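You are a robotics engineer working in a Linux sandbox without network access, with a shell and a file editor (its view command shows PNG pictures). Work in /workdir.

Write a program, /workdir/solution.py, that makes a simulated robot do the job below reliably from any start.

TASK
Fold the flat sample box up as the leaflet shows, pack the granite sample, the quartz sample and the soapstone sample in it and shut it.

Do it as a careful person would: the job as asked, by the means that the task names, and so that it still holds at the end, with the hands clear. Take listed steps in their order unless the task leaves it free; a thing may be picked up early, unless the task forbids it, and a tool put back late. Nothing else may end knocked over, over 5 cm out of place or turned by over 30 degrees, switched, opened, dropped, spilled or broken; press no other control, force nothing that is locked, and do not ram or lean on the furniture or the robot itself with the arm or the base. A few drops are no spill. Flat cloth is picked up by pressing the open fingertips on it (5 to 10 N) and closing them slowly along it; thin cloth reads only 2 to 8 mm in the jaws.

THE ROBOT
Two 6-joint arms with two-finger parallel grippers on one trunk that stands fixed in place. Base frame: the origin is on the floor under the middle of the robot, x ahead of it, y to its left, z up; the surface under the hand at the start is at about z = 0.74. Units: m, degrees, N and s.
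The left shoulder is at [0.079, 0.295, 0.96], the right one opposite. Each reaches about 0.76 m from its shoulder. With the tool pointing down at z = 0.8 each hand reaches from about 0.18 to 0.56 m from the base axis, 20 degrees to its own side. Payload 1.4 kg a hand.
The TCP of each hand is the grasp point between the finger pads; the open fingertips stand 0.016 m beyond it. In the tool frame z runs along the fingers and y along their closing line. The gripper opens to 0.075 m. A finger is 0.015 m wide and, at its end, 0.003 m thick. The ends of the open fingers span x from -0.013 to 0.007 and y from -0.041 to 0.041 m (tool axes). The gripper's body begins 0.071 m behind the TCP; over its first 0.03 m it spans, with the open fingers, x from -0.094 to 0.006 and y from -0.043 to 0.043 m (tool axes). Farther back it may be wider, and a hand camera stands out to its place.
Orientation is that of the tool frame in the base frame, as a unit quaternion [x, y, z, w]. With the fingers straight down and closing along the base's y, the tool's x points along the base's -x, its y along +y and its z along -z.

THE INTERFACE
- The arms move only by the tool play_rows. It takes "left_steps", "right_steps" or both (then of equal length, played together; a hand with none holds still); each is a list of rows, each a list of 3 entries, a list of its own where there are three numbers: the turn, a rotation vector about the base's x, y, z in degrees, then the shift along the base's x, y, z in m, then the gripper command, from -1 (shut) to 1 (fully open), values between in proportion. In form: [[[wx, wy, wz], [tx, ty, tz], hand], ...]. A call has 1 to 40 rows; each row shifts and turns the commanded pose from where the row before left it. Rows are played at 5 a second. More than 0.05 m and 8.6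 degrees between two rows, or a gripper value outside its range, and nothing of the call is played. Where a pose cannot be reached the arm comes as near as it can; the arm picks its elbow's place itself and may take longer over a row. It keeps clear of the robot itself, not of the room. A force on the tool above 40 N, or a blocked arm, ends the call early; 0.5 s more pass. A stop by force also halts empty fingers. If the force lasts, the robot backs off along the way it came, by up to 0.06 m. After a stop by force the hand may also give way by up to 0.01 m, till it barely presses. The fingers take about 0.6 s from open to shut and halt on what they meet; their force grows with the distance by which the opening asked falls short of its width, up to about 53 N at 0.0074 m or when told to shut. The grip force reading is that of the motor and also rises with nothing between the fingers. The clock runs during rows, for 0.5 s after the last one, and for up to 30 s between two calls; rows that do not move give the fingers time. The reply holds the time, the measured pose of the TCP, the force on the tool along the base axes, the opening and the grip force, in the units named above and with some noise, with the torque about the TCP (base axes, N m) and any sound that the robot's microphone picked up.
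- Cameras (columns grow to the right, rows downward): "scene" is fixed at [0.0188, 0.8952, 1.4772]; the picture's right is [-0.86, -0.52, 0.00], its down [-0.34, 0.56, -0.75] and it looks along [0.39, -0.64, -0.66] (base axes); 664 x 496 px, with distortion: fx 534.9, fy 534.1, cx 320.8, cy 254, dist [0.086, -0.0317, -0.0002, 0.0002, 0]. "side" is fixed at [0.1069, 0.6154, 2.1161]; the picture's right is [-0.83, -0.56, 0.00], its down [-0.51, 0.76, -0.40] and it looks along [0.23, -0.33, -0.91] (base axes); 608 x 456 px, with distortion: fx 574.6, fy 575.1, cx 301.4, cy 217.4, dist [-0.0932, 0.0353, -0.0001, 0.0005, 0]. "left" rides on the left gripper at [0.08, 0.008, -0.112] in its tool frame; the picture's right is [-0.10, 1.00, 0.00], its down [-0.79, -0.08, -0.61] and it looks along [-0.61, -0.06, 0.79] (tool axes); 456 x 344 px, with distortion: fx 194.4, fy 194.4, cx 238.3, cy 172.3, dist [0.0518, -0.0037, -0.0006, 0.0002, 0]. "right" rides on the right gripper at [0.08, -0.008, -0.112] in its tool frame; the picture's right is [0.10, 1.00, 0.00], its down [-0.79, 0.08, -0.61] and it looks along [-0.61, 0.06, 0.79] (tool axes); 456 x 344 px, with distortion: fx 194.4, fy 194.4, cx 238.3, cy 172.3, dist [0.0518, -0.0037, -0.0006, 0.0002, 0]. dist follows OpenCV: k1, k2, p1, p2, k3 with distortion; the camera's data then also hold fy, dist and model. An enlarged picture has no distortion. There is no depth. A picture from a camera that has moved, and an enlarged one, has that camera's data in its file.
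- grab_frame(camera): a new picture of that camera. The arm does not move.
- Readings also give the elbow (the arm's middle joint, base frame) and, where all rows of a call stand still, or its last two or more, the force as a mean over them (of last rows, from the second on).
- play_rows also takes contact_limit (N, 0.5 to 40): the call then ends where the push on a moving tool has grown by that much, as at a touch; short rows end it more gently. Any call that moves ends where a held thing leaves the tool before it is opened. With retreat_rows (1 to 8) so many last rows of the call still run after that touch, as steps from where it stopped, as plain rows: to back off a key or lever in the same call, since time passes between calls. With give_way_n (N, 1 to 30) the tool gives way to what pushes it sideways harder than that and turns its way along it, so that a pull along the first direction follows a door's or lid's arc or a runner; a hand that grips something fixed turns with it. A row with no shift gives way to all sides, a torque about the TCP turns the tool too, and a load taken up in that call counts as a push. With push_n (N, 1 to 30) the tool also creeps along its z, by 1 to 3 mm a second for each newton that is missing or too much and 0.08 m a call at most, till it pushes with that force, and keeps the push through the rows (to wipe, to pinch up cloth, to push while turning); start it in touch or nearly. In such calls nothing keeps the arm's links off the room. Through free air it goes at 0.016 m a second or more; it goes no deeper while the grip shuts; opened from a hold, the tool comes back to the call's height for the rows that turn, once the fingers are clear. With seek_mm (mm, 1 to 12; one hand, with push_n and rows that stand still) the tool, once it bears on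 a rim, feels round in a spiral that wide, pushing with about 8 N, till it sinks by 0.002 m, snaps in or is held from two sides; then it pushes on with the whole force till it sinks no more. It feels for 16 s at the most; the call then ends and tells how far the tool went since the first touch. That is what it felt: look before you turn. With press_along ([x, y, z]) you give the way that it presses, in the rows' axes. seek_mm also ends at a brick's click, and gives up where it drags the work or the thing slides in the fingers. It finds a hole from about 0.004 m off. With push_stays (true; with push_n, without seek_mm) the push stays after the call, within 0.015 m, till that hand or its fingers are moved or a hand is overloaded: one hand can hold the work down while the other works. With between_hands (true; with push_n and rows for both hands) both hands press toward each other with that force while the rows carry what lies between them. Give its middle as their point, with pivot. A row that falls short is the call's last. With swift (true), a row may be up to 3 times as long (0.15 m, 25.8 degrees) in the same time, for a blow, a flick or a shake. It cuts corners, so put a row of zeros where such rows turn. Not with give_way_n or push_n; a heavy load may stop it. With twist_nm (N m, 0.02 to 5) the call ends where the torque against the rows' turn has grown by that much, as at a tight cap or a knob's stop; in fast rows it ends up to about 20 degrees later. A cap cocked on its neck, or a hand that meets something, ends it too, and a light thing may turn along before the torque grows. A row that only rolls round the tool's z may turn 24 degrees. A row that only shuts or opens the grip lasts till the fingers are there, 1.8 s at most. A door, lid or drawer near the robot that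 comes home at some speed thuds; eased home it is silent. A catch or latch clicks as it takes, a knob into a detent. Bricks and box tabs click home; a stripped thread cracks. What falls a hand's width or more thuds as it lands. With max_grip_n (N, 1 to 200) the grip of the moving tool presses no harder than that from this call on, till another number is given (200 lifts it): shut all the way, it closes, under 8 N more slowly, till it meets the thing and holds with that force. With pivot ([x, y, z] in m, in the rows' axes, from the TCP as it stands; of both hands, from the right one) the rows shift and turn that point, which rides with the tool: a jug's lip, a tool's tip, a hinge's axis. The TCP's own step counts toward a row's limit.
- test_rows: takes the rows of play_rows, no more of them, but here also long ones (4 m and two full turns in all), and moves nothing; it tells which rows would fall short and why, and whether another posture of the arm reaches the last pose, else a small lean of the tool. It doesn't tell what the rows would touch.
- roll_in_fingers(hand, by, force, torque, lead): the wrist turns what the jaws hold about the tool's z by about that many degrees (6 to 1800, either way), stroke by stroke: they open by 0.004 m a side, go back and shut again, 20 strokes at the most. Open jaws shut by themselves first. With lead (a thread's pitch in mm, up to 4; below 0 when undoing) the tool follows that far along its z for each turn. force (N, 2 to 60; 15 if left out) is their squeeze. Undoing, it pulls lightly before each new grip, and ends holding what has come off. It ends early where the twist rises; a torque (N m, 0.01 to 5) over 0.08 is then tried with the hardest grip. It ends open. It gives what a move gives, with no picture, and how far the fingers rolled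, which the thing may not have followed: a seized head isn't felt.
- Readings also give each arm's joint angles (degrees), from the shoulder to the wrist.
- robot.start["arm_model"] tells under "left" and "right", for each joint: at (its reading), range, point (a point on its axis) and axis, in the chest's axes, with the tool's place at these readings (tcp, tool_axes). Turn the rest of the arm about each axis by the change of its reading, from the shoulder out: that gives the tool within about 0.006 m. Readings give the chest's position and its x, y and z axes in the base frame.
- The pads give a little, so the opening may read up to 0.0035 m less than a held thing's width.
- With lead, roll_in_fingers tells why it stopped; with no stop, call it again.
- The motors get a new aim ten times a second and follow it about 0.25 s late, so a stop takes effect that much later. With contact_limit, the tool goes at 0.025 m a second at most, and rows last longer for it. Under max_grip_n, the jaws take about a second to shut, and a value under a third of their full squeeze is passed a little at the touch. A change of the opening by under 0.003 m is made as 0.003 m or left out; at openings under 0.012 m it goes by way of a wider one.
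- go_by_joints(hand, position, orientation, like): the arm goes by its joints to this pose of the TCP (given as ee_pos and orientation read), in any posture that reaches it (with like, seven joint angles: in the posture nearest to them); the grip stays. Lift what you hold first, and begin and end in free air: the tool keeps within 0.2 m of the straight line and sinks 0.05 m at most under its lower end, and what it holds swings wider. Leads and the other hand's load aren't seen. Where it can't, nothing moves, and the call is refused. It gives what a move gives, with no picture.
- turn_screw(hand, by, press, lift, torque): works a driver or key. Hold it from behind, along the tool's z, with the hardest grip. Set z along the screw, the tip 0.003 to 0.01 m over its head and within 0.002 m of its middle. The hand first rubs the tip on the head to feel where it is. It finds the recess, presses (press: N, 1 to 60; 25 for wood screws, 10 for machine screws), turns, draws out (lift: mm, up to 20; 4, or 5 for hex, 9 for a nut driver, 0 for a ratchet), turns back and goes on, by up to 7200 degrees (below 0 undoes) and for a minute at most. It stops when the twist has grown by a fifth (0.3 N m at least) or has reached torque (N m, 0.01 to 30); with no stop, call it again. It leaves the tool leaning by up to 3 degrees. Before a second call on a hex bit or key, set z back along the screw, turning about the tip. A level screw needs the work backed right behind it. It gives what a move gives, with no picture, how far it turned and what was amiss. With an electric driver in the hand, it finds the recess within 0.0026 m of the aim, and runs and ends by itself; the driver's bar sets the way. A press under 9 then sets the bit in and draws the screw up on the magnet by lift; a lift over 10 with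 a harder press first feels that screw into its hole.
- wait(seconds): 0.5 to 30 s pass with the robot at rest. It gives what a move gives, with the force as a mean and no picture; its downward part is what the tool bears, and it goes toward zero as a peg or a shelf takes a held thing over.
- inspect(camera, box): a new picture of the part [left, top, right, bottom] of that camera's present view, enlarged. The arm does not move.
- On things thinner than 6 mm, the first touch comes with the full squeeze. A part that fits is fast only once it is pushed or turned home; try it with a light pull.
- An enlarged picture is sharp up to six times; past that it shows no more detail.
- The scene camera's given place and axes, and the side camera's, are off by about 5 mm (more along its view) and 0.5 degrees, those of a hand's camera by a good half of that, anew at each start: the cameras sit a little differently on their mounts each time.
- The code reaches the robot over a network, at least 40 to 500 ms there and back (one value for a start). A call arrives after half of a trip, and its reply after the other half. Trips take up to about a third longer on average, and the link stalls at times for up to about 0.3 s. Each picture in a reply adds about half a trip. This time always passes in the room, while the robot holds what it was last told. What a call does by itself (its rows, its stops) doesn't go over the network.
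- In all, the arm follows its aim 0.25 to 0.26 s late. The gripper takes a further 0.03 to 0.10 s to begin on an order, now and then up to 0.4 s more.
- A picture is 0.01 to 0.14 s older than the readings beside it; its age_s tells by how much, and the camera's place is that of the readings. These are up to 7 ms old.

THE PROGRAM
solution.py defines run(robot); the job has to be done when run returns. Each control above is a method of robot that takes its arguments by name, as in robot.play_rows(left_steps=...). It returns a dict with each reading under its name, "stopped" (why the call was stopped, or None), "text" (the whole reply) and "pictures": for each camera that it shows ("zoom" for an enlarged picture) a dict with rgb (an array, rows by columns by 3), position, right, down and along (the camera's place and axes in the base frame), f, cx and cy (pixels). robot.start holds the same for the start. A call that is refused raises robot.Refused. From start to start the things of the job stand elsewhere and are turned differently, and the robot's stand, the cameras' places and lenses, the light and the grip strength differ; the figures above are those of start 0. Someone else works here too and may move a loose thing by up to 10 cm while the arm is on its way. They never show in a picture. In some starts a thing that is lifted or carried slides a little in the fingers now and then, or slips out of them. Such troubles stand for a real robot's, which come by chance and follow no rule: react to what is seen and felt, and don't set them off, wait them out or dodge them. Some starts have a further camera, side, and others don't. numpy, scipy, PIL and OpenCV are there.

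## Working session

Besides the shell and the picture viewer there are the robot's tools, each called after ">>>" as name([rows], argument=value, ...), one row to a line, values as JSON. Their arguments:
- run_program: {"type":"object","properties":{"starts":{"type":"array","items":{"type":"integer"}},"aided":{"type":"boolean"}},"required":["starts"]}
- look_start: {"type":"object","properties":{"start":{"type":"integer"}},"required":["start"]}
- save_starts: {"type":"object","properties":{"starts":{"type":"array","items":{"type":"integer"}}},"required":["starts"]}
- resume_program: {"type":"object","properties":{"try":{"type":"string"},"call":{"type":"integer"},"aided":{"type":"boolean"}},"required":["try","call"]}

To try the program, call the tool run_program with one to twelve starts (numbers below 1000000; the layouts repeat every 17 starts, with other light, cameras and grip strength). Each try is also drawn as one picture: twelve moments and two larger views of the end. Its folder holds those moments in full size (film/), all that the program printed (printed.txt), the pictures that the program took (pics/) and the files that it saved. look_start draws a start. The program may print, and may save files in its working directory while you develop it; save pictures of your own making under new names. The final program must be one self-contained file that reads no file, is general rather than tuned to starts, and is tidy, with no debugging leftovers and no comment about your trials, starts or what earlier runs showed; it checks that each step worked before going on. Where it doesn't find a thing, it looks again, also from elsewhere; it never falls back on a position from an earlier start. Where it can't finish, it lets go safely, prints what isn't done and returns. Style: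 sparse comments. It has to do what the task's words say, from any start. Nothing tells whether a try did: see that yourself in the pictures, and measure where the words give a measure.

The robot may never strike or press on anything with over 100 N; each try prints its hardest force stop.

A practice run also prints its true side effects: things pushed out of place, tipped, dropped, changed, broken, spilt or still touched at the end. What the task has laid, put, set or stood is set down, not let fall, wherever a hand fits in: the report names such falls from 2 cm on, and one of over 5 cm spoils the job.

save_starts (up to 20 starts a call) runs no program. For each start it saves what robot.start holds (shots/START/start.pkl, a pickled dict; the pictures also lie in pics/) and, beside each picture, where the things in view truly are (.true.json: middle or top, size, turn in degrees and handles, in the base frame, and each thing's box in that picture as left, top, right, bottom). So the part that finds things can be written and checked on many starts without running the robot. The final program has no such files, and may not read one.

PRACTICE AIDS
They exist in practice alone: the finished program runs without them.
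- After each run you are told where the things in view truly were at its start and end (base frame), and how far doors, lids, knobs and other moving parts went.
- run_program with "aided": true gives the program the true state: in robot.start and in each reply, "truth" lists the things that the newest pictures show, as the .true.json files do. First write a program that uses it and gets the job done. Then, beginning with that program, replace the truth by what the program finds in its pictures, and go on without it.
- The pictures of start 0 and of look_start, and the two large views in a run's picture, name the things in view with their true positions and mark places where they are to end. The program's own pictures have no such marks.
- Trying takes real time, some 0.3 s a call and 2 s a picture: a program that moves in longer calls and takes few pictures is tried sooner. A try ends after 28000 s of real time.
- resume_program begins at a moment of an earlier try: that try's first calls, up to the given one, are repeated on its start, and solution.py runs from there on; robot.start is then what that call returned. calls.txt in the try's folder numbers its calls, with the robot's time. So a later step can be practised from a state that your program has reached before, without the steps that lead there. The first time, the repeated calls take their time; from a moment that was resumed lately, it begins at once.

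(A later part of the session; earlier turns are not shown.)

View /tmp/o.png

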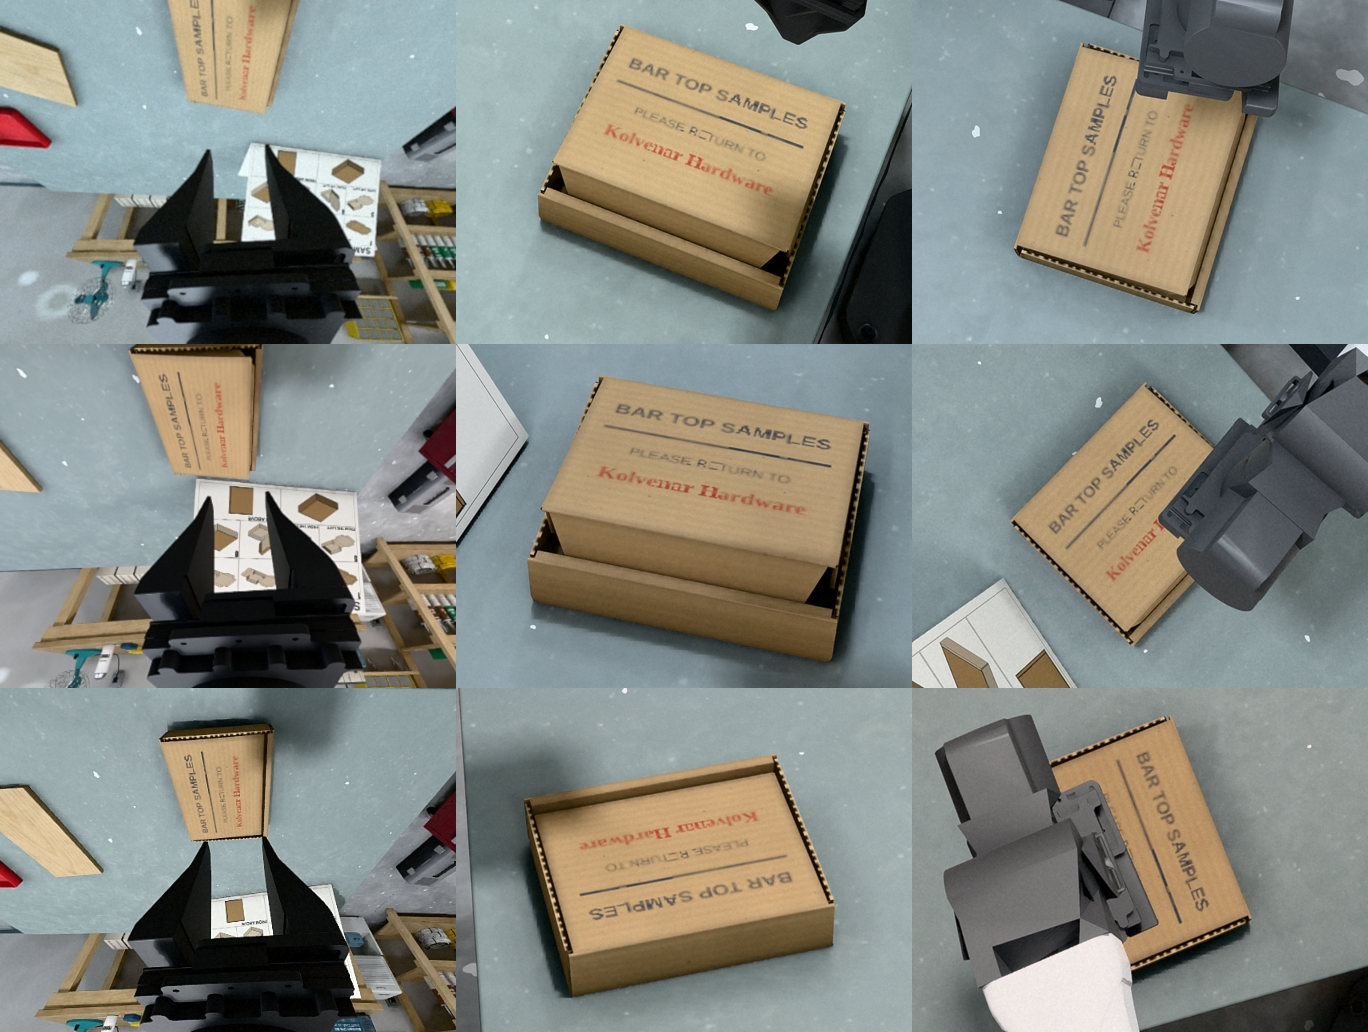

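```bash
cd /workdir; ls -t dev | head -12; cat mk.sh; grep -n "def trial" -B1 -A48 src/e_world.py | cut -c1-170; grep -n "def pictures" -A22 src/h_work.py | cut -c1-170; grep -n "^class View" -A22 src/*.py | cut -c1-170; grep -n "^class Box" -A22 src/*.py | cut -c1-170; grep -ln "TUCKED\|rate_shapes" dev/*.py /tmp/*.py; grep -n "^def drive" -A45 dev/*.py | cut -c1-170; cat runs/134_start511330/pics/1032_zoom.json
```

```text
wrap.py
har.py
lint.py
ed.py
off.py
show.py
looks.py
env3.py
shut.py
crease.py
pack0.py
fold.py
#!/bin/bash
cd /workdir; (for f in src/*.py; do cat $f; echo; echo; done; cat dev/wrap.py dev/har.py -) > solution.py; python3 -m py_compile solution.py
137-
138:    def trial(self, views, shapes, pose=None):
139-        """What a fit would give, begun from a pose and from the best of the shapes: share, state and covariance."""
140-        trials, shape = [], {}
141-        for _ in range(2):
142-            other = copy.copy(self)
143-            other.x, other.cov = self.x.copy(), self.cov.copy()
144-            if pose:
145-                other.put(*pose)
146-            for name, deg in shape.items():
147-                other.expect(name, deg, 5)
148-            trials.append((other.fit(views), other.x, other.cov))
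149-            if shape or not shapes:
150-                break
151-            scores = rate_shapes(views, other.box, [{name: other.box.angle[name] for name in shapes[0]}] + shapes)
152-            self.scores = scores[0], scores[1:].max(), shapes[scores[1:].argmax()]  #dbg
153-            if scores.max() < scores[0] + 7:
154-                break
155-            shape = shapes[scores.argmax() - 1]
156-        for view in views:
157-            view.p, view.R = self.camera(view, self.x)
158-        return trials[-1]
159-
160-    def near(self, views, p, yaw):
161-        steps = np.arange(-.03, .031, .005)
162-        return find_card(views, self.box, p + grid(steps, steps, [0]), yaw + np.arange(-9, 10, 3))
163-
164-    def accept(self, views, trial, least=.3):
165-        """Take a fit over if the views bear it out."""
166-        self.share = trial[0]  #dbg
167-        if trial[0] > least:
168-            self.x, self.cov = trial[1:]
169-            for view in views:
170-                view.p, view.R = self.camera(view, self.x)
171-        return trial[0] > least
172-
173-    def update(self, views, shapes=()):
174-        best = self.trial(views, shapes)
175-        if best[0] < .47:
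176-            other = self.trial(views, shapes, self.near(views, self.box.p, self.box.yaw))
177-            best = other if other[0] > best[0] + .07 else best
178-        return self.accept(views, best)
179-
180-
181-class Edges:
182-    """The pieces of the card's rim that a view should show."""
183-
184-    def __init__(self, view, box):
185-        R = box.Rs[RIM_PANEL]
186-        P, out = box.rim(), np.einsum('nij,nj->ni', R, RIM_NORMAL)
35:    def pictures(self, cameras, around):
36-        return [self.picture(c, None if c in SIDE else around) for c in cameras if c in SIDE or c in self.fixed]
37-
38-    def look(self, *cameras, loose=1., shapes=()):
39-        """Correct the estimate by new pictures; where they fit it poorly, look again, with the fixed cameras too."""
40-        around = np.vstack([self.box.folded(shape).rim() for shape in [{}, *shapes[::7]]])
41-        views = self.pictures(cameras, around)
42-        self.world.disturb(.003 * loose, 1.2 * loose)
43-        if not self.world.accept(views, self.world.trial(views, shapes), .42):
44-            self.call('wait', seconds=1.5)
45-            views = self.pictures([*cameras, *[name for name in self.fixed if name not in cameras]], around)
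46-            if not self.world.update(views, shapes):
47-                raise Trouble('the box is not where it was')
48-        return views
49-
50-    def review(self, views, names):
51-        """Judge anew how each of these panels stands."""
52-        for name in names:
53-            shapes = [{name: self.box.angle[name]}] + bends(name)
54-            scores = rate_shapes(views, self.box, shapes)
55-            review_log(self, name, shapes, scores)  #dbg
56-            if scores.max() > scores[0] + 9:
57-                self.expect(shapes[scores.argmax()], 5)
src/d_vision.py:3:class View:
src/d_vision.py-4-    """An undistorted picture with its pinhole camera."""
src/d_vision.py-5-
src/d_vision.py-6-    def __init__(self, picture):
src/d_vision.py-7-        self.f, self.centre = picture['f'], np.array([picture['cx'], picture['cy']])
src/d_vision.py-8-        self.p = np.array(picture['position'], float)
src/d_vision.py-9-        self.R = Rotation.from_matrix(np.c_[picture['right'], picture['down'], picture['along']]).as_matrix()
src/d_vision.py-10-        rgb = np.ascontiguousarray(picture['rgb'][..., :3])
src/d_vision.py-11-        self.size = np.array(rgb.shape[1::-1])
src/d_vision.py-12-        self.blind = np.zeros(rgb.shape[:2], np.uint8)
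src/d_vision.py-13-        if picture.get('dist') is not None:
src/d_vision.py-14-            K = np.array([[self.f, 0, self.centre[0]], [0, self.f, self.centre[1]], [0, 0, 1]])
src/d_vision.py-15-            lens = K.copy()
src/d_vision.py-16-            lens[1, 1] = picture.get('fy', self.f)
src/d_vision.py-17-            maps = cv2.initUndistortRectifyMap(lens, np.array(picture['dist']), None, K, tuple(self.size), cv2.CV_32FC1)
src/d_vision.py-18-            rgb = cv2.remap(rgb, *maps, cv2.INTER_CUBIC, borderMode=cv2.BORDER_REPLICATE)
src/d_vision.py-19-            self.blind = cv2.remap(self.blind, *maps, cv2.INTER_NEAREST, borderValue=1)
src/d_vision.py-20-        self.rgb = rgb
src/d_vision.py-21-        soft = cv2.GaussianBlur(rgb.astype(np.float32), (0, 0), .6)
src/d_vision.py-22-        self.light = np.log(soft.mean(2) + 25)
src/d_vision.py-23-        self.warmth = (soft[..., 0] - soft[..., 2]) / (soft.sum(2) + 120)
src/d_vision.py-24-        self.table = np.zeros(3)
src/d_vision.py-25-
src/c_card.py:76:class Box:
src/c_card.py-77-    """The card in one state: position (3), tilt (2), yaw and the fold angles, in radians."""
src/c_card.py-78-
src/c_card.py-79-    def __init__(self, state):
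src/c_card.py-80-        self.state = np.array(state)
src/c_card.py-81-        self.p, self.yaw = self.state[:3], np.degrees(state[5])
src/c_card.py-82-        self.R = rexp([state[3], state[4], 0]) @ rexp(Z * state[5])
src/c_card.py-83-        self.u, self.v, self.up = self.R.T
src/c_card.py-84-        self.angle = dict(zip(NAMES[1:], np.degrees(state[6:])))
src/c_card.py-85-        Rs, ts = [self.R], [self.p + self.up * THICK / 2]
src/c_card.py-86-        for i in range(1, len(NAMES)):
src/c_card.py-87-            R, Q = Rs[PARENT[i]], rexp(AXIS[i] * state[5 + i])
src/c_card.py-88-            Rs.append(R @ Q)
src/c_card.py-89-            ts.append(ts[PARENT[i]] + R @ (PIVOT[i] - Q @ PIVOT[i]))
src/c_card.py-90-        self.Rs, self.ts = np.array(Rs), np.array(ts)
src/c_card.py-91-        self.pivots = np.einsum('nij,nj->ni', self.Rs, PIVOT) + self.ts
src/c_card.py-92-        self.axes = np.einsum('nij,nj->ni', self.Rs, AXIS)
src/c_card.py-93-
src/c_card.py-94-    def at(self, u, v, z=0.):
src/c_card.py-95-        return self.p + self.R @ [u, v, z]
src/c_card.py-96-
src/c_card.py-97-    def on(self, name, u, v, z=0.):
src/c_card.py-98-        """A point of the flat pattern as its panel now stands."""
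/tmp/e3.py
/tmp/final.py
dev/har.py:52:def drive(robot,resume=None,first=0,last=99,prep=None):
dev/har.py-53-    global CUR
dev/har.py-54-    t0=time.time(); robot=Proxy(robot)
dev/har.py-55-    CUR=B=restore(robot,*resume) if resume else Job(robot)
dev/har.py-56-    if prep: prep(B)
dev/har.py-57-    try:
dev/har.py-58-        for i,(what,*step) in list(enumerate(B.steps()))[first:last+1]:
dev/har.py-59-            B.attempt(B.steps()[:i+1])
dev/har.py-60-            if 'steps' not in B.__dict__: checkpoint(B,'%d %s (%.0fs)'%(i,what,time.time()-t0))
dev/har.py-61-        print('DONE')
dev/har.py-62-    except Trouble as t: log('GAVE UP',t); print('GAVE UP',t)
dev/har.py-63-    except SystemExit: print('STRICT')
dev/har.py-64-    except Exception: log(traceback.format_exc()); print('CRASH')
dev/har.py-65-    t=truebox(B); log('end',short(robot.angles()))
dev/har.py-66-FORCES=99
dev/har.py-67-_follow=Body.follow
dev/har.py-68-def follow(B,paths,**k):
dev/har.py-69-    try: return _follow(B,paths,**k)
dev/har.py-70-    finally:
dev/har.py-71-        for h,ways in paths.items():
dev/har.py-72-            H=B.hands[h]; ask=sum((f for _,f in ways[-1].pushes),np.zeros(3))
dev/har.py-73-            if norm(H.force)>FORCES or B.jammed:
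dev/har.py-74-                log('    F #%d'%B.robot.n,sys._getframe(1).f_code.co_name,sys._getframe(2).f_code.co_name,'ask',fmt(-ask,0),'read',fmt(H.force,0),'off',fmt(
dev/har.py-75-Body.follow=follow
dev/har.py-76-def before(B,name,tag=None):
dev/har.py-77-    f=getattr(type(B),name)
dev/har.py-78-    def g(s,*a,**k):
dev/har.py-79-        s.args=a; checkpoint(s,'before %s %s'%(name,a[:1])); return f(s,*a,**k)
dev/har.py-80-    setattr(type(B),name,g)
dev/har.py-81-def pick(robot,*cands):
dev/har.py-82-    import re
dev/har.py-83-    def t(c): return float(re.search(r'== checkpoint .* call %d t ([\d.]+)'%c[1],open(glob.glob('/workdir/runs/%s*/log.txt'%c[0])[0]).read())[1])
dev/har.py-84-    c=min(cands,key=lambda c:abs(t(c)-robot.start['clock'])); log('resumed',c,t(c),robot.start['clock']); return c
{"position": [0.2537, 0.8426, 1.7587], "right": [-0.9013, -0.4333, 0.0], "down": [-0.3574, 0.7435, -0.5652], "along": [0.2449, -0.5094, -0.8249], "f": 2027.0, "cx": 152.8, "cy": -23.6, "age_s": 0.078}
```

```bash
cd /workdir; cat /tmp/final.py | cut -c1-220; grep -n "def picture\b" -A32 src/*.py | cut -d- -f3- | cut -c1-170; sed -n 1,60p src/e_world.py | cut -c1-160; sed -n 105,137p src/e_world.py | cut -c1-160; sed -n 186,223p src/e_world.py | cut -c1-160; sed -n 1,12p src/j_fold.py; nproc
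```

```text
"""Fold the flat sample box, pack the three stone samples and shut it."""
import copy
import itertools
import re

import cv2
import numpy as np
from scipy import ndimage
from scipy.sparse import csgraph, csr_matrix
from scipy.spatial.distance import cdist
from scipy.spatial.transform import Rotation

X, Y, Z = np.eye(3)
TABLE = 0.74
SIDE = {'left': -1, 'right': 1}
OTHER = {'left': 'right', 'right': 'left'}


class Trouble(Exception):
    pass


def unit(v):
    v = np.asarray(v, float)
    return v / np.linalg.norm(v, axis=-1, keepdims=True)


def norm(v):
    return np.linalg.norm(v, axis=-1)


def sin(deg):
    return np.sin(np.radians(deg))


def cos(deg):
    return np.cos(np.radians(deg))


def wrap(deg, period=360):
    return (deg + period / 2) % period - period / 2


def rexp(v):
    x, y, z = v
    a = max(np.sqrt(x * x + y * y + z * z), 1e-9)
    K = np.array([[0, -z, y], [z, 0, -x], [-y, x, 0]]) / a
    return np.eye(3) + np.sin(a) * K + (1 - np.cos(a)) * K @ K


def rlog(R):
    return Rotation.from_matrix(R).as_rotvec()


def rot(axis, deg):
    return rexp(unit(axis) * np.radians(deg))


def frame(z, y):
    z = unit(z)
    y = unit(y - z * (y @ z))
    return np.c_[np.cross(y, z), y, z]


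def grid(*axes):
    return np.array(list(itertools.product(*axes)), float)


def inside(poly, P):
    a, b = poly, np.roll(poly, -1, 0)
    x, y = P[:, :1], P[:, 1:2]
    cut = a[:, 0] + (b[:, 0] - a[:, 0]) * (y - a[:, 1]) / (b[:, 1] - a[:, 1] + 1e-12)
    return (((a[:, 1] > y) != (b[:, 1] > y)) & (x < cut)).sum(1) % 2 == 1


DOWN = frame(-Z, Y)


# ---------------------------------------------------------------- arm model

SERVO = np.array([80., 80., 80., 10., 10., 10.])                # N m / rad
GEAR = np.radians([.12, .12, .12, .5, .5, .5])                  # rad / N m, unseen by the motors
PLAY = np.radians([.2, .04, .02, .05, .1, .05])
FRICTION = np.radians([.25, .78, .55, .43, .42, .41])
TIP = 0.016


def hand_blocks(opening):
    """Convex blocks of the gripper in the tool frame, eight corners each."""
    def block(*levels):
        return np.vstack([grid(xs, ys, [z]) for z, xs, ys in levels]) / 1000
    g = opening * 500
    blocks = []
    for s in (1, -1):
        end = (16, (-7, 7), (s * g, s * (g + 3)))
        waist = (-12, (-30, 7), (s * g, s * (g + 7)))
        root = (-58, (-80, 7), (s * g, s * (g + 23)))
        rack = [(z, (-95, 7), (s * (g - 42), s * (g + 24))) for z in (-58, -72)]
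        blocks += [block(end, waist), block(waist, root), block(*rack)]
    blocks.append(block(*[(z, (-94, 7), (-48, 48)) for z in (-71, -90)]))
    blocks.append(block(*[(z, (-74, -14), (-30, 30)) for z in (-90, -195)]))
    blocks.append(block((-102, (-14, 90), (-22, 22)), (-142, (-14, 112), (-22, 22))))
    return blocks


def finger_distance(Q, opening):
    """Rough distance of points in the tool frame from the fingers."""
    x, y, z = Q.T
    width, thickness = (np.interp(z, (-.058, -.012, TIP), size) for size in ((.08, .03, .007), (.023, .007, .003)))
    y = abs(y) - opening / 2
    return np.max([z - TIP, -.06 - z, x - .007, .7 * (-x - width), y - thickness, -y], 0)


def cloud(blocks, spacing=.03):
    points = []
    for b in blocks:
        sizes = [norm(b[4] - b[0]), norm(b[6] - b[4]), norm(b[5] - b[4])]
        w = grid(*[np.linspace(0, 1, int(s / spacing) + 2) for s in sizes])
        w = w[((w == 0) | (w == 1)).any(1)]
        points.append(np.where(grid(*[(0, 1)] * 3)[None], w[:, None], 1 - w[:, None]).prod(2) @ b)
    return np.vstack(points)


SHUT_CLOUD = cloud(hand_blocks(0))
CLOUD_SPREAD = (cloud(hand_blocks(.05)) - SHUT_CLOUD) / .05


class Arm:
    """Base turn, three pitch joints, wrist yaw and roll."""
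    HOME = np.radians([0, 0, 90, 0, 90, 0])

    def __init__(self, start, hand):
        model = start['arm_model'][hand]
        self.joints = [i for i, a in enumerate(model['axis']) if norm(a) > .5]
        chest, origin = np.array(start['chest axes']).T, np.array(start['chest position'])
        self.limits = np.radians(model['range'])[self.joints]
        self.zero = np.radians(model['at'])[self.joints]
        self.points = np.array(model['point'])[self.joints] @ chest.T + origin
        self.axes = unit(np.array(model['axis'])[self.joints]) @ chest.T
        self.p0, self.R0 = chest @ model['tcp'] + origin, chest @ np.array(model['tool_axes']).T
        p, R, P, A = self.chain(self.HOME)
        p[1] = P[:, 1] = P[0, 1]
        self.zero, self.p0, self.R0, self.points, self.axes = self.HOME, p, np.round(R), P, np.round(A)
        self.wrist = self.R0.T @ (np.array([P[4, 0], P[0, 1], P[3, 2]]) - p)
        fore = P[3] - P[2]
        self.lengths = P[2, 2] - P[1, 2], norm(fore), P[4, 0] - P[3, 0]
        self.kink = np.arctan2(fore[2], fore[0])

    def chain(self, q):
        R, t, P, A = np.eye(3), np.zeros(3), [], []
        for p, a, d in zip(self.points, self.axes, q - self.zero):
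            P.append(R @ p + t)
            A.append(R @ a)
            Q = rexp(a * d)
            t, R = R @ (p - Q @ p) + t, R @ Q
        return R @ self.p0 + t, R @ self.R0, np.array(P), np.array(A)

    def fk(self, q):
        return self.chain(q)[:2]

    def ik(self, p, R):
        """Joint angles and the margin (degrees) to the nearest limit, negative when out of reach."""
        l1, l2, l3 = self.lengths
        W, z = p + R @ self.wrist, R[:, 2]
        d = W - self.points[0]
        r = unit([d[0], d[1], 0])
        yaw = np.arcsin(np.clip(z[1] * r[0] - z[0] * r[1], -1, 1))
        pitch = (np.arctan2(-z[2], z @ r) + np.pi / 2) % (2 * np.pi) - np.pi / 2
        a = d @ r - (self.points[1, 0] - self.points[0, 0]) - l3 * np.cos(pitch)
        b = W[2] - self.points[1, 2] + l3 * np.sin(pitch)
        c = (a * a + b * b - l1 * l1 - l2 * l2) / (2 * l1 * l2)
        elbow = np.arccos(np.clip(c, -1, 1))
        q2 = np.arctan2(a, b) - np.arctan2(l2 * np.sin(elbow), l1 + l2 * np.cos(elbow))
        q3 = elbow + self.kink
        n = r * np.sin(pitch) + Z * np.cos(pitch)
        roll = np.arctan2(n @ R[:, 1], -n @ R[:, 0])
        q = np.array([np.arctan2(r[1], r[0]) * self.axes[0, 2], q2, q3, pitch - q2 - q3 + np.pi / 2,
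                      np.pi / 2 + yaw * self.axes[4, 2], roll * self.axes[5, 0]])
        return q, self.margin(q) if c < 1 else min(self.margin(q), 100 * (.92 - c))

    def margin(self, q):
        return np.degrees(min((q - self.limits[:, 0]).min(), (self.limits[:, 1] - q).min(), (q[2] - self.kink - .25) / 2))

    def torque(self, q, pushes):
        """Joint torques for forces that the tool puts on the world, each at a point of the tool."""
        p, R, P, A = self.chain(q)
        return sum(((np.cross(p + R @ at - P, force) * A).sum(1) for at, force in pushes), np.zeros(6))

    def sag(self, q):
        p, R, P, A = self.chain(q)
        W = p + R @ self.wrist
        centres = np.array([P[0], (P[1] + P[2]) / 2, (P[2] + P[3]) / 2, (P[3] + P[4]) / 2, W, W + R @ [.01, 0, .07]])
        weights = np.array([0, 6, 10, 4.5, 4, 7.5])
        moments = np.cumsum((centres * weights[:, None])[::-1], 0)[::-1] - P * np.cumsum(weights[::-1])[::-1, None]
        return GEAR * (moments[:, 0] * A[:, 1] - moments[:, 1] * A[:, 0])

    def link_blocks(self, q):
        p, R, P, A = self.chain(q)
        W = p + R @ self.wrist
        blocks = []
        for a, b, across, r in ((P[1], P[2], A[1], .045), (P[2], P[3], A[1], .042), (P[3], P[4], A[1], .036),
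                                (W, W + A[4] * .09, A[1], .034)):
            e = frame(b - a, across)
            blocks.append(np.vstack([c + grid((-r, r), (-r, r), [0]) @ e.T for c in (a, b)]))
        return blocks

    def link_balls(self, q):
        p, R, P, A = self.chain(q)
        W, base = p + R @ self.wrist, np.r_[P[0, :2], .9]
        links = ((base, P[1], .06, 2), (P[1], P[2], .05, 6), (P[2], P[3], .045, 6), (P[3], P[4], .04, 3),
                 (W, W + A[4] * .07, .038, 3))
        return (np.vstack([np.linspace(a, b, n) for a, b, _, n in links]),
                np.concatenate([np.full(n, r) for _, _, r, n in links]))


# ---------------------------------------------------------------- the blank
# Box frame: u to the right, v toward the lid, origin under the middle of the floor panel.

THICK = 0.003


def cut_pattern():
    def both(half):
        return half + [(-u, v) for u, v in half[::-1]]
    panels = {
        'floor': ('', (0, 0), (1, 0), both([(96.2, -81.5), (96.2, 81.5)])),
        'front': ('floor', (0, -81.5), (-1, 0), both([(97.7, -125.3), (97.7, -87), (96.2, -81.5)])),
        'top': ('front', (0, -125.3), (-1, 0), both([(93.5, -131.3), (93.5, -125.3)])),
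        'inner': ('top', (0, -131.3), (-1, 0),
                  both([(35.5, -173), (38.6, -176), (68.2, -176), (71.3, -173), (90.3, -173), (93.5, -131.3)])),
        'back': ('floor', (0, 81.5), (1, 0), both([(96.2, 81.5), (96.2, 125)])),
        'lid': ('back', (0, 125), (1, 0), both([(92.4, 125), (92.4, 277)])),
        'flap': ('lid', (0, 277), (1, 0), both([(87.3, 277), (75, 311)]))}
    for name, s in SIDE.items():
        for part, parent, pivot, axis, outline in (
                ('', 'floor', (96.2, 0), (0, -s), [(96.2, -78.6), (139, -78.6), (139, 78.6), (96.2, 78.6)]),
                (' front ear', name, (118.5, -78.6), (-1, 0),
                 [(100, -134.3), (127, -134.3), (137, -115), (137, -78.6), (100, -78.6)]),
                (' back ear', name, (118.5, 78.6), (1, 0),
                 [(99.8, 78.6), (137, 78.6), (137, 108), (127, 127.7), (99.8, 127.7)]),
                (' wing', 'lid', (92.4, 205), (0, -s),
                 [(92.4, 130.8), (99.5, 132.3), (105, 135.9), (112, 143.3), (119.4, 154.5), (126.4, 168),
                  (126.4, 256), (92.4, 270)])):
            panels[name + part] = parent, (s * pivot[0], pivot[1]), axis, [(s * u, v) for u, v in outline][::s]
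    names = list(panels)
    parent, pivot, axis, outline = zip(*panels.values())
    return (names, [names.index(p) if p else -1 for p in parent], np.c_[np.array(pivot) / 1000, np.zeros(len(names))],
            np.c_[np.array(axis), np.zeros(len(names))], [np.array(o) / 1000 for o in outline])


NAMES, PARENT, PIVOT, AXIS, OUTLINE = cut_pattern()
PANEL = {name: i for i, name in enumerate(NAMES)}
EARS = [name for name in NAMES if 'ear' in name]
SLOTS = [np.array([(s * 34.5, -78), (s * 34.5, -73), (s * 71.7, -73), (s * 71.7, -78)][::s]) / 1000 for s in (1, -1)]
LOW, HIGH = (np.array([np.r_[end(o, 0), 0] for o in OUTLINE]) for end in (np.min, np.max))
CARRIED_BY = np.eye(len(NAMES))
for _i in range(1, len(NAMES)):
    CARRIED_BY[_i] += CARRIED_BY[PARENT[_i]]


def rim_pieces(length=.011):
    """Short pieces of all panel borders: panel, middle, outward normal, half length, hinge (0 for a cut edge)."""
    pieces = []
    for i, outline in enumerate(OUTLINE):
        for poly in [outline] + (SLOTS if i == 0 else []):
            for a, b in zip(poly, np.roll(poly, -1, 0)):
                span = norm(b - a)
                n, t = round(span / length), (b - a) / span
                for k in range(n):
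                    p, out = a + (b - a) * (k + .5) / n, np.array([t[1], -t[0]])
                    mates = [max(i, j) for j in range(len(NAMES)) if (PARENT[j] == i or PARENT[i] == j)
                             and inside(OUTLINE[j], (p + out * .0005)[None])[0]]
                    pieces.append((i, np.r_[p, 0], np.r_[out, 0], .4 * span / n, max(mates, default=0)))
    return [np.array(column) for column in zip(*pieces)]


def face_points(spacing=.028, inset=.005):
    """Points spread over the panels: panel and place."""
    points = []
    for i, outline in enumerate(OUTLINE):
        spans = zip(LOW[i, :2] + inset, HIGH[i, :2] - inset)
        P = grid(*[np.linspace(a, b, round((b - a) / spacing) + 1) for a, b in spans], [0])
        points += [(i, p) for p in P[inside(outline, P)]]
    return [np.array(column) for column in zip(*points)]


RIM_PANEL, RIM_POINT, RIM_NORMAL, RIM_HALF, RIM_HINGE = rim_pieces()
FACE_PANEL, FACE_POINT = face_points()


class Box:
    """The card in one state: position (3), tilt (2), yaw and the fold angles, in radians."""

    def __init__(self, state):
        self.state = np.array(state)
        self.p, self.yaw = self.state[:3], np.degrees(state[5])
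        self.R = rexp([state[3], state[4], 0]) @ rexp(Z * state[5])
        self.u, self.v, self.up = self.R.T
        self.angle = dict(zip(NAMES[1:], np.degrees(state[6:])))
        Rs, ts = [self.R], [self.p + self.up * THICK / 2]
        for i in range(1, len(NAMES)):
            R, Q = Rs[PARENT[i]], rexp(AXIS[i] * state[5 + i])
            Rs.append(R @ Q)
            ts.append(ts[PARENT[i]] + R @ (PIVOT[i] - Q @ PIVOT[i]))
        self.Rs, self.ts = np.array(Rs), np.array(ts)
        self.pivots = np.einsum('nij,nj->ni', self.Rs, PIVOT) + self.ts
        self.axes = np.einsum('nij,nj->ni', self.Rs, AXIS)

    def at(self, u, v, z=0.):
        return self.p + self.R @ [u, v, z]

    def on(self, name, u, v, z=0.):
        """A point of the flat pattern as its panel now stands."""
        return self.Rs[PANEL[name]] @ [u, v, z] + self.ts[PANEL[name]]

    def hinge(self, name):
        """Middle and axis of a crease, and the way its panel points when flat."""
        i = PANEL[name]
        return self.pivots[i], self.axes[i], np.cross(self.Rs[PARENT[i]][:, 2], self.axes[i])

    def folded(self, angles):
        state = self.state.copy()
        for name, deg in angles.items():
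            state[5 + PANEL[name]] = np.radians(deg)
        return Box(state)

    def placed(self, p, yaw):
        return Box(np.r_[p[:2], self.state[2:5], np.radians(yaw), self.state[6:]])

    def faces(self):
        return np.einsum('nij,nj->ni', self.Rs[FACE_PANEL], FACE_POINT) + self.ts[FACE_PANEL]

    def rim(self):
        return np.einsum('nij,nj->ni', self.Rs[RIM_PANEL], RIM_POINT) + self.ts[RIM_PANEL]

    def depth(self, eye, rays):
        """Distance along unit rays to the first panel that they meet."""
        nearest = np.full(len(rays), np.inf)
        for R, t, outline in zip(self.Rs, self.ts, OUTLINE):
            e, d = (eye - t) @ R, rays @ R
            s = (np.sign(e[2]) * THICK / 2 - e[2]) / (d[:, 2] + 1e-12)
            flat = e[:2] + d[:, :2] * s[:, None]
            k = np.flatnonzero((s > 0) & (s < nearest) & (flat > outline.min(0)).all(1) & (flat < outline.max(0)).all(1))
            k = k[inside(outline, flat[k])]
            nearest[k] = s[k]
        return nearest

    def distance(self, P):
        """Distances from the points to the card."""
        Q = (P - self.ts[:, None]) @ self.Rs
        beside = np.maximum(np.maximum(LOW[:, None] - Q, Q - HIGH[:, None]), 0)
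        return np.sqrt((beside ** 2).sum(2).min(0)) - THICK / 2


# ---------------------------------------------------------------- pictures

class View:
    """An undistorted picture with its pinhole camera."""

    def __init__(self, picture):
        self.f, self.centre = picture['f'], np.array([picture['cx'], picture['cy']])
< truncated lines 362-2119 >
...       if stone.p[2] > TABLE + .02:
            raise Trouble('the fingers do not get down beside the %s sample' % sample)
        self.follow({name: [stone_way(stone, stance, .066)] * 2})
        self.jaws(name, 0)
        keep([stone_way(stone, stance, 0, up, -2.3 * min(1, up / .01)) for up in np.linspace(0, CARRY - stone.p[2], 5)[1:]])
        keep([stone_way(s, stance, 0, 0, -2.3) for s in path])
        keep([stone_way(goal, stance, 0, up, -2.3) for up in (.03, .022, .014, .008, .004, 0)], pace=.008)
        keep([stone_way(goal, stance, 0, 0, 4)] * 2)
        self.jaws(name, .05, rows=2)
        self.follow({name: [stone_way(goal, stance, .05)]})
        self.withdraw(name, Z * .07)
        self.stones[sample] = goal
        self.sight_stone(name, sample)

    def in_reach(self, stone, least=.3):
        return any(self.plan_carry(name, stone, [[Stone(stone.p + Z * .03, stone.yaw)]])[0] > least for name in SIDE)

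    def plan_draw(self, stone):
        options = []
        for heading in stone.yaw + np.array([0, 180]):
            goals = (Stone(stone.p + rot(Z, heading) @ X * far, stone.yaw) for far in np.arange(.05, .15, .015))
            goal = next((goal for goal in goals if self.in_reach(goal, .65)), None)
            if goal and all(norm(other.p - goal.p) > .06 for other in self.stones.values() if other is not stone):
                for name, lean in itertools.product(SIDE, (20, 26, 32, 38, 44)):
                    ways = [draw_way(s, (heading, lean), .03, up) for s in (stone, goal) for up in (0, .03)]
                    options.append((lean / 150, name, ways, ((heading, lean), goal.p - stone.p)))
        return self.choose(options, [self.box])

    def draw_near(self, sample):
        """Hook the fingers behind a stone that no hand can grip, and slide it toward the robot."""
        worth, name, plan, _ = self.plan_draw(self.stones[sample])
        need(worth, 'reach the %s sample' % sample)
        stance, shift = plan
        self.park(OTHER[name])
        self.travel(name, draw_way(self.stones[sample], stance, 0, .06))
        stone = self.sight_stone(name, sample)
        self.settle(name, draw_way(stone, stance, 0, .018), .002)
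        self.work(name, [draw_way(stone, stance, 0, up) for up in (.01, .004, -.002)] + [draw_way(stone, stance, 0, -.006, 2)] * 2,
                  pace=.006)
        stone.p[2] += (self.here(name).p - draw_way(stone, stance, 0, 0).p)[2]
        self.glide(name, draw_way(stone, stance, 0, .045))
        stone = self.sight_stone(name, sample)
        self.settle(name, draw_way(stone, stance, .03, .012), .002)
        self.work(name, [draw_way(stone, stance, .03, up, press) for up, press in ((0, 0), (-.012, 0), (-.012, 3))], pace=.006)
        path = [Stone(stone.p + shift * t, stone.yaw) for t in np.linspace(0, 1, 16)]
        self.work(name, [draw_way(s, stance, .03, -.012, 3, 4) for s in path] + [draw_way(path[-1], stance, .033, -.012)], pace=.008)
        self.glide(name, draw_way(path[-1], stance, .033, .03))
        self.glide(name, draw_way(path[-1], stance, 0, .06))
        self.stones[sample] = path[-1]
        self.sight_stone(name, sample, .03)

    def pack(self):
        for sample in TINTS:
            if sample not in self.stones:
                raise Trouble('the %s sample is not to be found' % sample)
        loose = [sample for sample in TINTS if self.berth_of(self.stones[sample]) is None]
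        for sample in sorted(loose, key=lambda sample: not self.in_reach(self.stones[sample])):
            if not self.in_reach(self.stones[sample]):
                self.draw_near(sample)
            taken = [self.berth_of(stone) for stone in self.stones.values()]
            berth = next(berth for berth in BERTHS if berth not in taken)
            worth, name, plan, _ = self.plan_berthing(self.stones[sample], berth)
            if worth < .3:
                value, name, relay, _ = self.plan_relay(self.stones[sample], berth)
                if value > worth:
                    need(value, 'take the %s sample' % sample)
                    self.carry(sample, 'right', *relay)
                    worth, name, plan, _ = self.plan_berthing(self.stones[sample], berth)
            need(worth, 'pack the %s sample' % sample)
            self.carry(sample, 'left', *plan)
            self.look('left', 'scene')
        if any(self.berth_of(stone) is None for stone in self.stones.values()):
            raise Trouble('a sample lies askew in the box')

    def crease_lid(self):
        for name, angles in LID_FOLDS.items():
            self.crease(name, *angles)

    def steps(self):
        """What is to be done, how, and how much room a pose of the box gives for it."""
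        def shutting(box):
            horn = self.rate('left', [horn_way(box, 42, 18), horn_way(box, 4, 18)], [box.folded({'back': 48, 'lid': 0})])
            return min(self.plan_sweep(box)[0], horn)

        return [('find the blank', self.survey, None),
                ('raise the side walls', self.raise_sides, None),
                ('fold the ears in', self.fold_ears, lambda box: self.plan_ears(box, EARS)[0]),
                ('fold the front wall', self.fold_front, lambda box: self.plan_front(box)[0]),
                ('pack the samples', self.pack, lambda box: 1),
                ("fold the lid's wings and flap", self.crease_lid,
                 lambda box: min(self.plan_crease(box, name)[0] for name in LID_FOLDS)),
                ('raise the lid', self.raise_lid, lambda box: min(self.plan_swing(box)[0], shutting(box))),
                ('shut the lid', self.shut_lid, lambda box: min(shutting(box) * 3, 1))]

    def undone(self, step):
        """Whether a setback has undone an earlier step that can still be done again."""
        if self.front_shape()[0] >= 45:
            return False
        if step == self.raise_sides:
            return min(self.box.angle[wall] for wall in SIDE) < 60
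        return step == self.fold_ears and bool(self.loose_ears())

    def attempt(self, steps):
        """Do the last of these steps."""
        for again in range(6):
            try:
                if again:
                    self.recover()
                for _, step, room_for in steps:
                    if step == steps[-1][1] or self.undone(step):
                        if room_for:
                            self.place_box(room_for, again == 3)
                        step()
                return
            except (Trouble, self.robot.Refused) as trouble:
                self.let_go()
                reason = trouble
        raise Trouble(reason)


def run(robot):
    job = Job(robot)
    steps = job.steps()
    for i in range(len(steps)):
        try:
            job.attempt(steps[:i + 1])
        except Trouble as trouble:
            print('Not done: %s (%s).' % (', '.join(what for what, *_ in steps[i:]), trouble))
            return
    print('The samples are packed and the box is shut.')
src/f_motion.py:199:    def picture(self, name, around=None):
        """A picture of a camera, enlarged to the given points if there are any."""
        if name in SIDE and self.hands[name].swinging:
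            self.hands[name].swinging = False
            self.call('wait', seconds=1.5)
        if around is None:
            return self.view(name, self.call('grab_frame', camera=name)['pictures'][name])
        camera = self.fixed[name]
        uv = camera.project(around)
        low, high = np.clip(uv.min(0) - 12, 0, camera.size - 60), np.clip(uv.max(0) + 12, 60, camera.size)
        reply = self.call('inspect', camera=name, box=[int(v) for v in np.r_[low, np.maximum(high, low + 60)]])
        return self.view(name, reply['pictures']['zoom'])
# ---------------------------------------------------------------- estimation

class World:
    """Kalman estimate of the arms' and cameras' errors together with the state of the box."""
    SLOT = {'left': 0, 'right': 15, 'scene': 30, 'side': 36}
    BOX = 42
    JITTER = np.r_[[.0008] * 3, np.radians([.2] * 3)]

    def __init__(self, arms, postures):
        self.arms = arms
        self.x = np.zeros(self.BOX + 5 + len(NAMES))
        arm = np.r_[np.radians([.7, 1, 1.3, 3, 1.8, 1.8]), [.006] * 3, [.0035] * 3, np.radians([.3] * 3)]
        fixed = np.r_[[.007] * 3, np.radians([.5] * 3)]
        root = np.diag(np.r_[arm, arm, fixed, fixed, np.full(5 + len(NAMES), 1e-4)])
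        for hand, q in postures.items():
            k = self.SLOT[hand]
            p, _, P, A = arms[hand].chain(q)
            root[k + 6:k + 9, k:k + 6] = -np.cross(A, p - P).T * arm[:6]
        self.cov = root @ root.T
        self.x[self.BOX + 2] = TABLE

    @property
    def box(self):
        return Box(self.x[self.BOX:])

    def loosen(self, index, sigma, value=None):
        i = self.BOX + index
        if value is not None:
            self.x[i] = value
            self.cov[i, :] = self.cov[:, i] = 0
        self.cov[i, i] += sigma ** 2

    def disturb(self, shift=.006, yaw=3.):
        for i, sigma in ((0, shift), (1, shift), (5, np.radians(yaw))):
            self.loosen(i, sigma)

    def expect(self, name, deg, sigma):
        self.loosen(5 + PANEL[name], np.radians(sigma), np.radians(deg))

    def put(self, p, yaw, shift=.01, turn=3.):
        for i, (value, sigma) in enumerate(zip([p[0], p[1], TABLE, 0, 0, np.radians(yaw)],
                                               [shift, shift, 1e-4, 1e-4, 1e-4, np.radians(turn)])):
            self.loosen(i, sigma, value)

    def tool(self, hand, q, x=None):
        """True pose of the tool, from joint angles that already allow for sag and play."""
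        e = (self.x if x is None else x)[self.SLOT[hand]:]
        p, R = self.arms[hand].fk(q + e[:6])
        return p + e[6:9], R

    def joints(self, hand, p, R):
        e = self.x[self.SLOT[hand]:]
        q, margin = self.arms[hand].ik(p - e[6:9], R)
        return q - e[:6], min(margin, self.arms[hand].margin(q - e[:6]))

    def camera(self, view, x):
        e = x[self.SLOT[view.name]:]
        p, R = view.mount
        if view.name not in SIDE:
            return p + e[:3], rexp(e[3:6]) @ R

    def fit(self, views, stages=(2.5, 1.6, .9, .45, .2, .05)):
        """Pull the estimate onto the card's edges in the views; tells the share of edges found."""
        n = len(self.x)
        cov = np.zeros((n + 6 * len(views),) * 2)
        cov[:n, :n] = self.cov
        cov[n:, n:] = np.diag(np.concatenate([self.JITTER ** 2 * (1 if v.name in SIDE else .01) for v in views]))
        start = np.r_[self.x, np.zeros(6 * len(views))]
        prior, y = np.linalg.inv(cov), start.copy()
        gains = [self.sensitivity(v) for v in views]
        for stage in stages:
            box, rows = Box(y[self.BOX:n]), []
            for k, (view, G) in enumerate(zip(views, gains)):
                jitter = slice(n + 6 * k, n + 6 * k + 6)
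                p, R = self.camera(view, y)
                view.p, view.R = p + y[jitter][:3], rexp(y[jitter][3:]) @ R
                edges = Edges(view, box)
                J = np.zeros((len(edges.P), len(y)))
                J[:, :n], J[:, jitter] = edges.by_camera @ G, edges.by_camera
                J[:, self.BOX:n] = edges.by_box
                reach = stage * np.sqrt(((J @ cov) * J).sum(1)) + 2.5 * edges.sigma
                rows.append((J, reach, edges.sigma, *edges.search(reach)))
            J, reach, sigma, off, found = (np.concatenate(c) for c in zip(*rows))
            d = np.zeros(len(y))
            for share in (.8, .5, .3, .2, .2):
                w = found / (1 + ((off - J @ d) / np.maximum(share * reach, 1.5 * sigma)) ** 2) ** 2
                info = J.T @ (J * (w / (4 * sigma ** 2))[:, None])
                d = np.linalg.solve(info + prior, J.T @ (w * off / (4 * sigma ** 2)) - prior @ (y - start))
            y += d
        self.x, self.cov = y[:n], np.linalg.inv(info + prior)[:n, :n]
        self.cov = (self.cov + self.cov.T) / 2
        return (w > .4).sum() / max(len(w), 1)

        P, out = box.rim(), np.einsum('nij,nj->ni', R, RIM_NORMAL)
        ray = unit(P - view.p)
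        face = R[:, :, 2] * -np.sign((R[:, :, 2] * ray).sum(1))[:, None]
        P = P + face * THICK / 2
        along = np.cross(out, face)
        ok = view.sees(P) & ((RIM_HINGE == 0) | (abs(box.state[5 + RIM_HINGE]) > .5)) & (abs((along * ray).sum(1)) < .95)
        ok[ok] = box.depth(view.p, unit(P[ok] - view.p)) > norm(P[ok] - view.p) - .004
        self.view, self.index = view, np.flatnonzero(ok)
        self.P, out, face, along = P[ok], out[ok], face[ok], along[ok]
        self.uv, self.n, gain = view.across(self.P, along, out)
        self.half = view.project(self.P + along * RIM_HALF[ok, None]) - self.uv
        self.cut = np.maximum(-(gain * face).sum(1) * THICK, 0) * (RIM_HINGE[ok] == 0)
        scale = norm(gain)
        self.free = np.isinf(box.depth(view.p, view.rays(self.uv + self.n * (self.cut + .0035 * scale)[:, None])))
        self.sigma = np.hypot(.35, scale * np.where(RIM_HINGE[ok] == 0, .0005, .001))
        self.by_camera = -np.c_[gain, np.cross(self.P - view.p, gain)]
        turns = (np.cross(self.P[:, None] - box.pivots, gain[:, None]) * box.axes).sum(2) * CARRIED_BY[RIM_PANEL[ok]]
        self.by_box = np.c_[gain, np.cross(self.P - box.p, gain), turns[:, 1:]]

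    def response(self, span):
        s = np.arange(-span - 1.5, span + 1.6, .5)
        uv = (self.uv[:, None, None] + s[:, None, None] * self.n[:, None, None]
              + np.linspace(-1, 1, 4)[:, None] * self.half[:, None, None])
        warmth, light = (self.view.sample(image, uv).mean(2) for image in (self.view.warmth, self.view.light))
        clear = self.view.sample(self.view.blind, uv[:, 3:-3, 0]) == 0
        dw, dl = warmth[:, :-6] - warmth[:, 6:], light[:, :-6] - light[:, 6:]
        inner = np.where(self.cut[:, None] > 1, dl, abs(dl)) / .12
        step = np.interp(light[:, :-6] + light[:, 6:], 2 * np.log([245, 268]), (.04, .016))     # glare flattens colours
        return s[3:-3], np.where(self.free[:, None], dw / step, inner) * clear

    def search(self, reach):
        if not len(reach):
            return reach, reach
        offsets, response = self.response(np.ceil(min(reach.max(), 80)))
        off, strength = peaks(response * (abs(offsets) < reach[:, None] + 1), offsets, reach)
        return off, (strength > 1) * 1.


# ---------------------------------------------------------------- folding

FRONTS = [{'front': f, 'top': c / 2, 'inner': c / 2} for f in range(0, 91, 10) for c in (0, 15, 40, 65, 90, 115, 145, 180)]
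LOCKED = {'front': 90, 'top': 88, 'inner': 92, 'left': 90, 'right': 90, 'left front ear': 90, 'right front ear': 90}
SHUT = {'back': 87, 'lid': 95, 'flap': 85, 'left wing': 90, 'right wing': 90}
CURL = 42
AJAR = {'back': 53, 'lid': 48, 'flap': 52}
LIDS = [{'back': back, 'lid': lid} for back in range(48, 89, 10) for lid in range(3, 94, 10)]
TUCKED = [{'back': 87, 'lid': lid, 'flap': 87} for lid in range(74, 96, 3)]


def need(worth, what):
2
```

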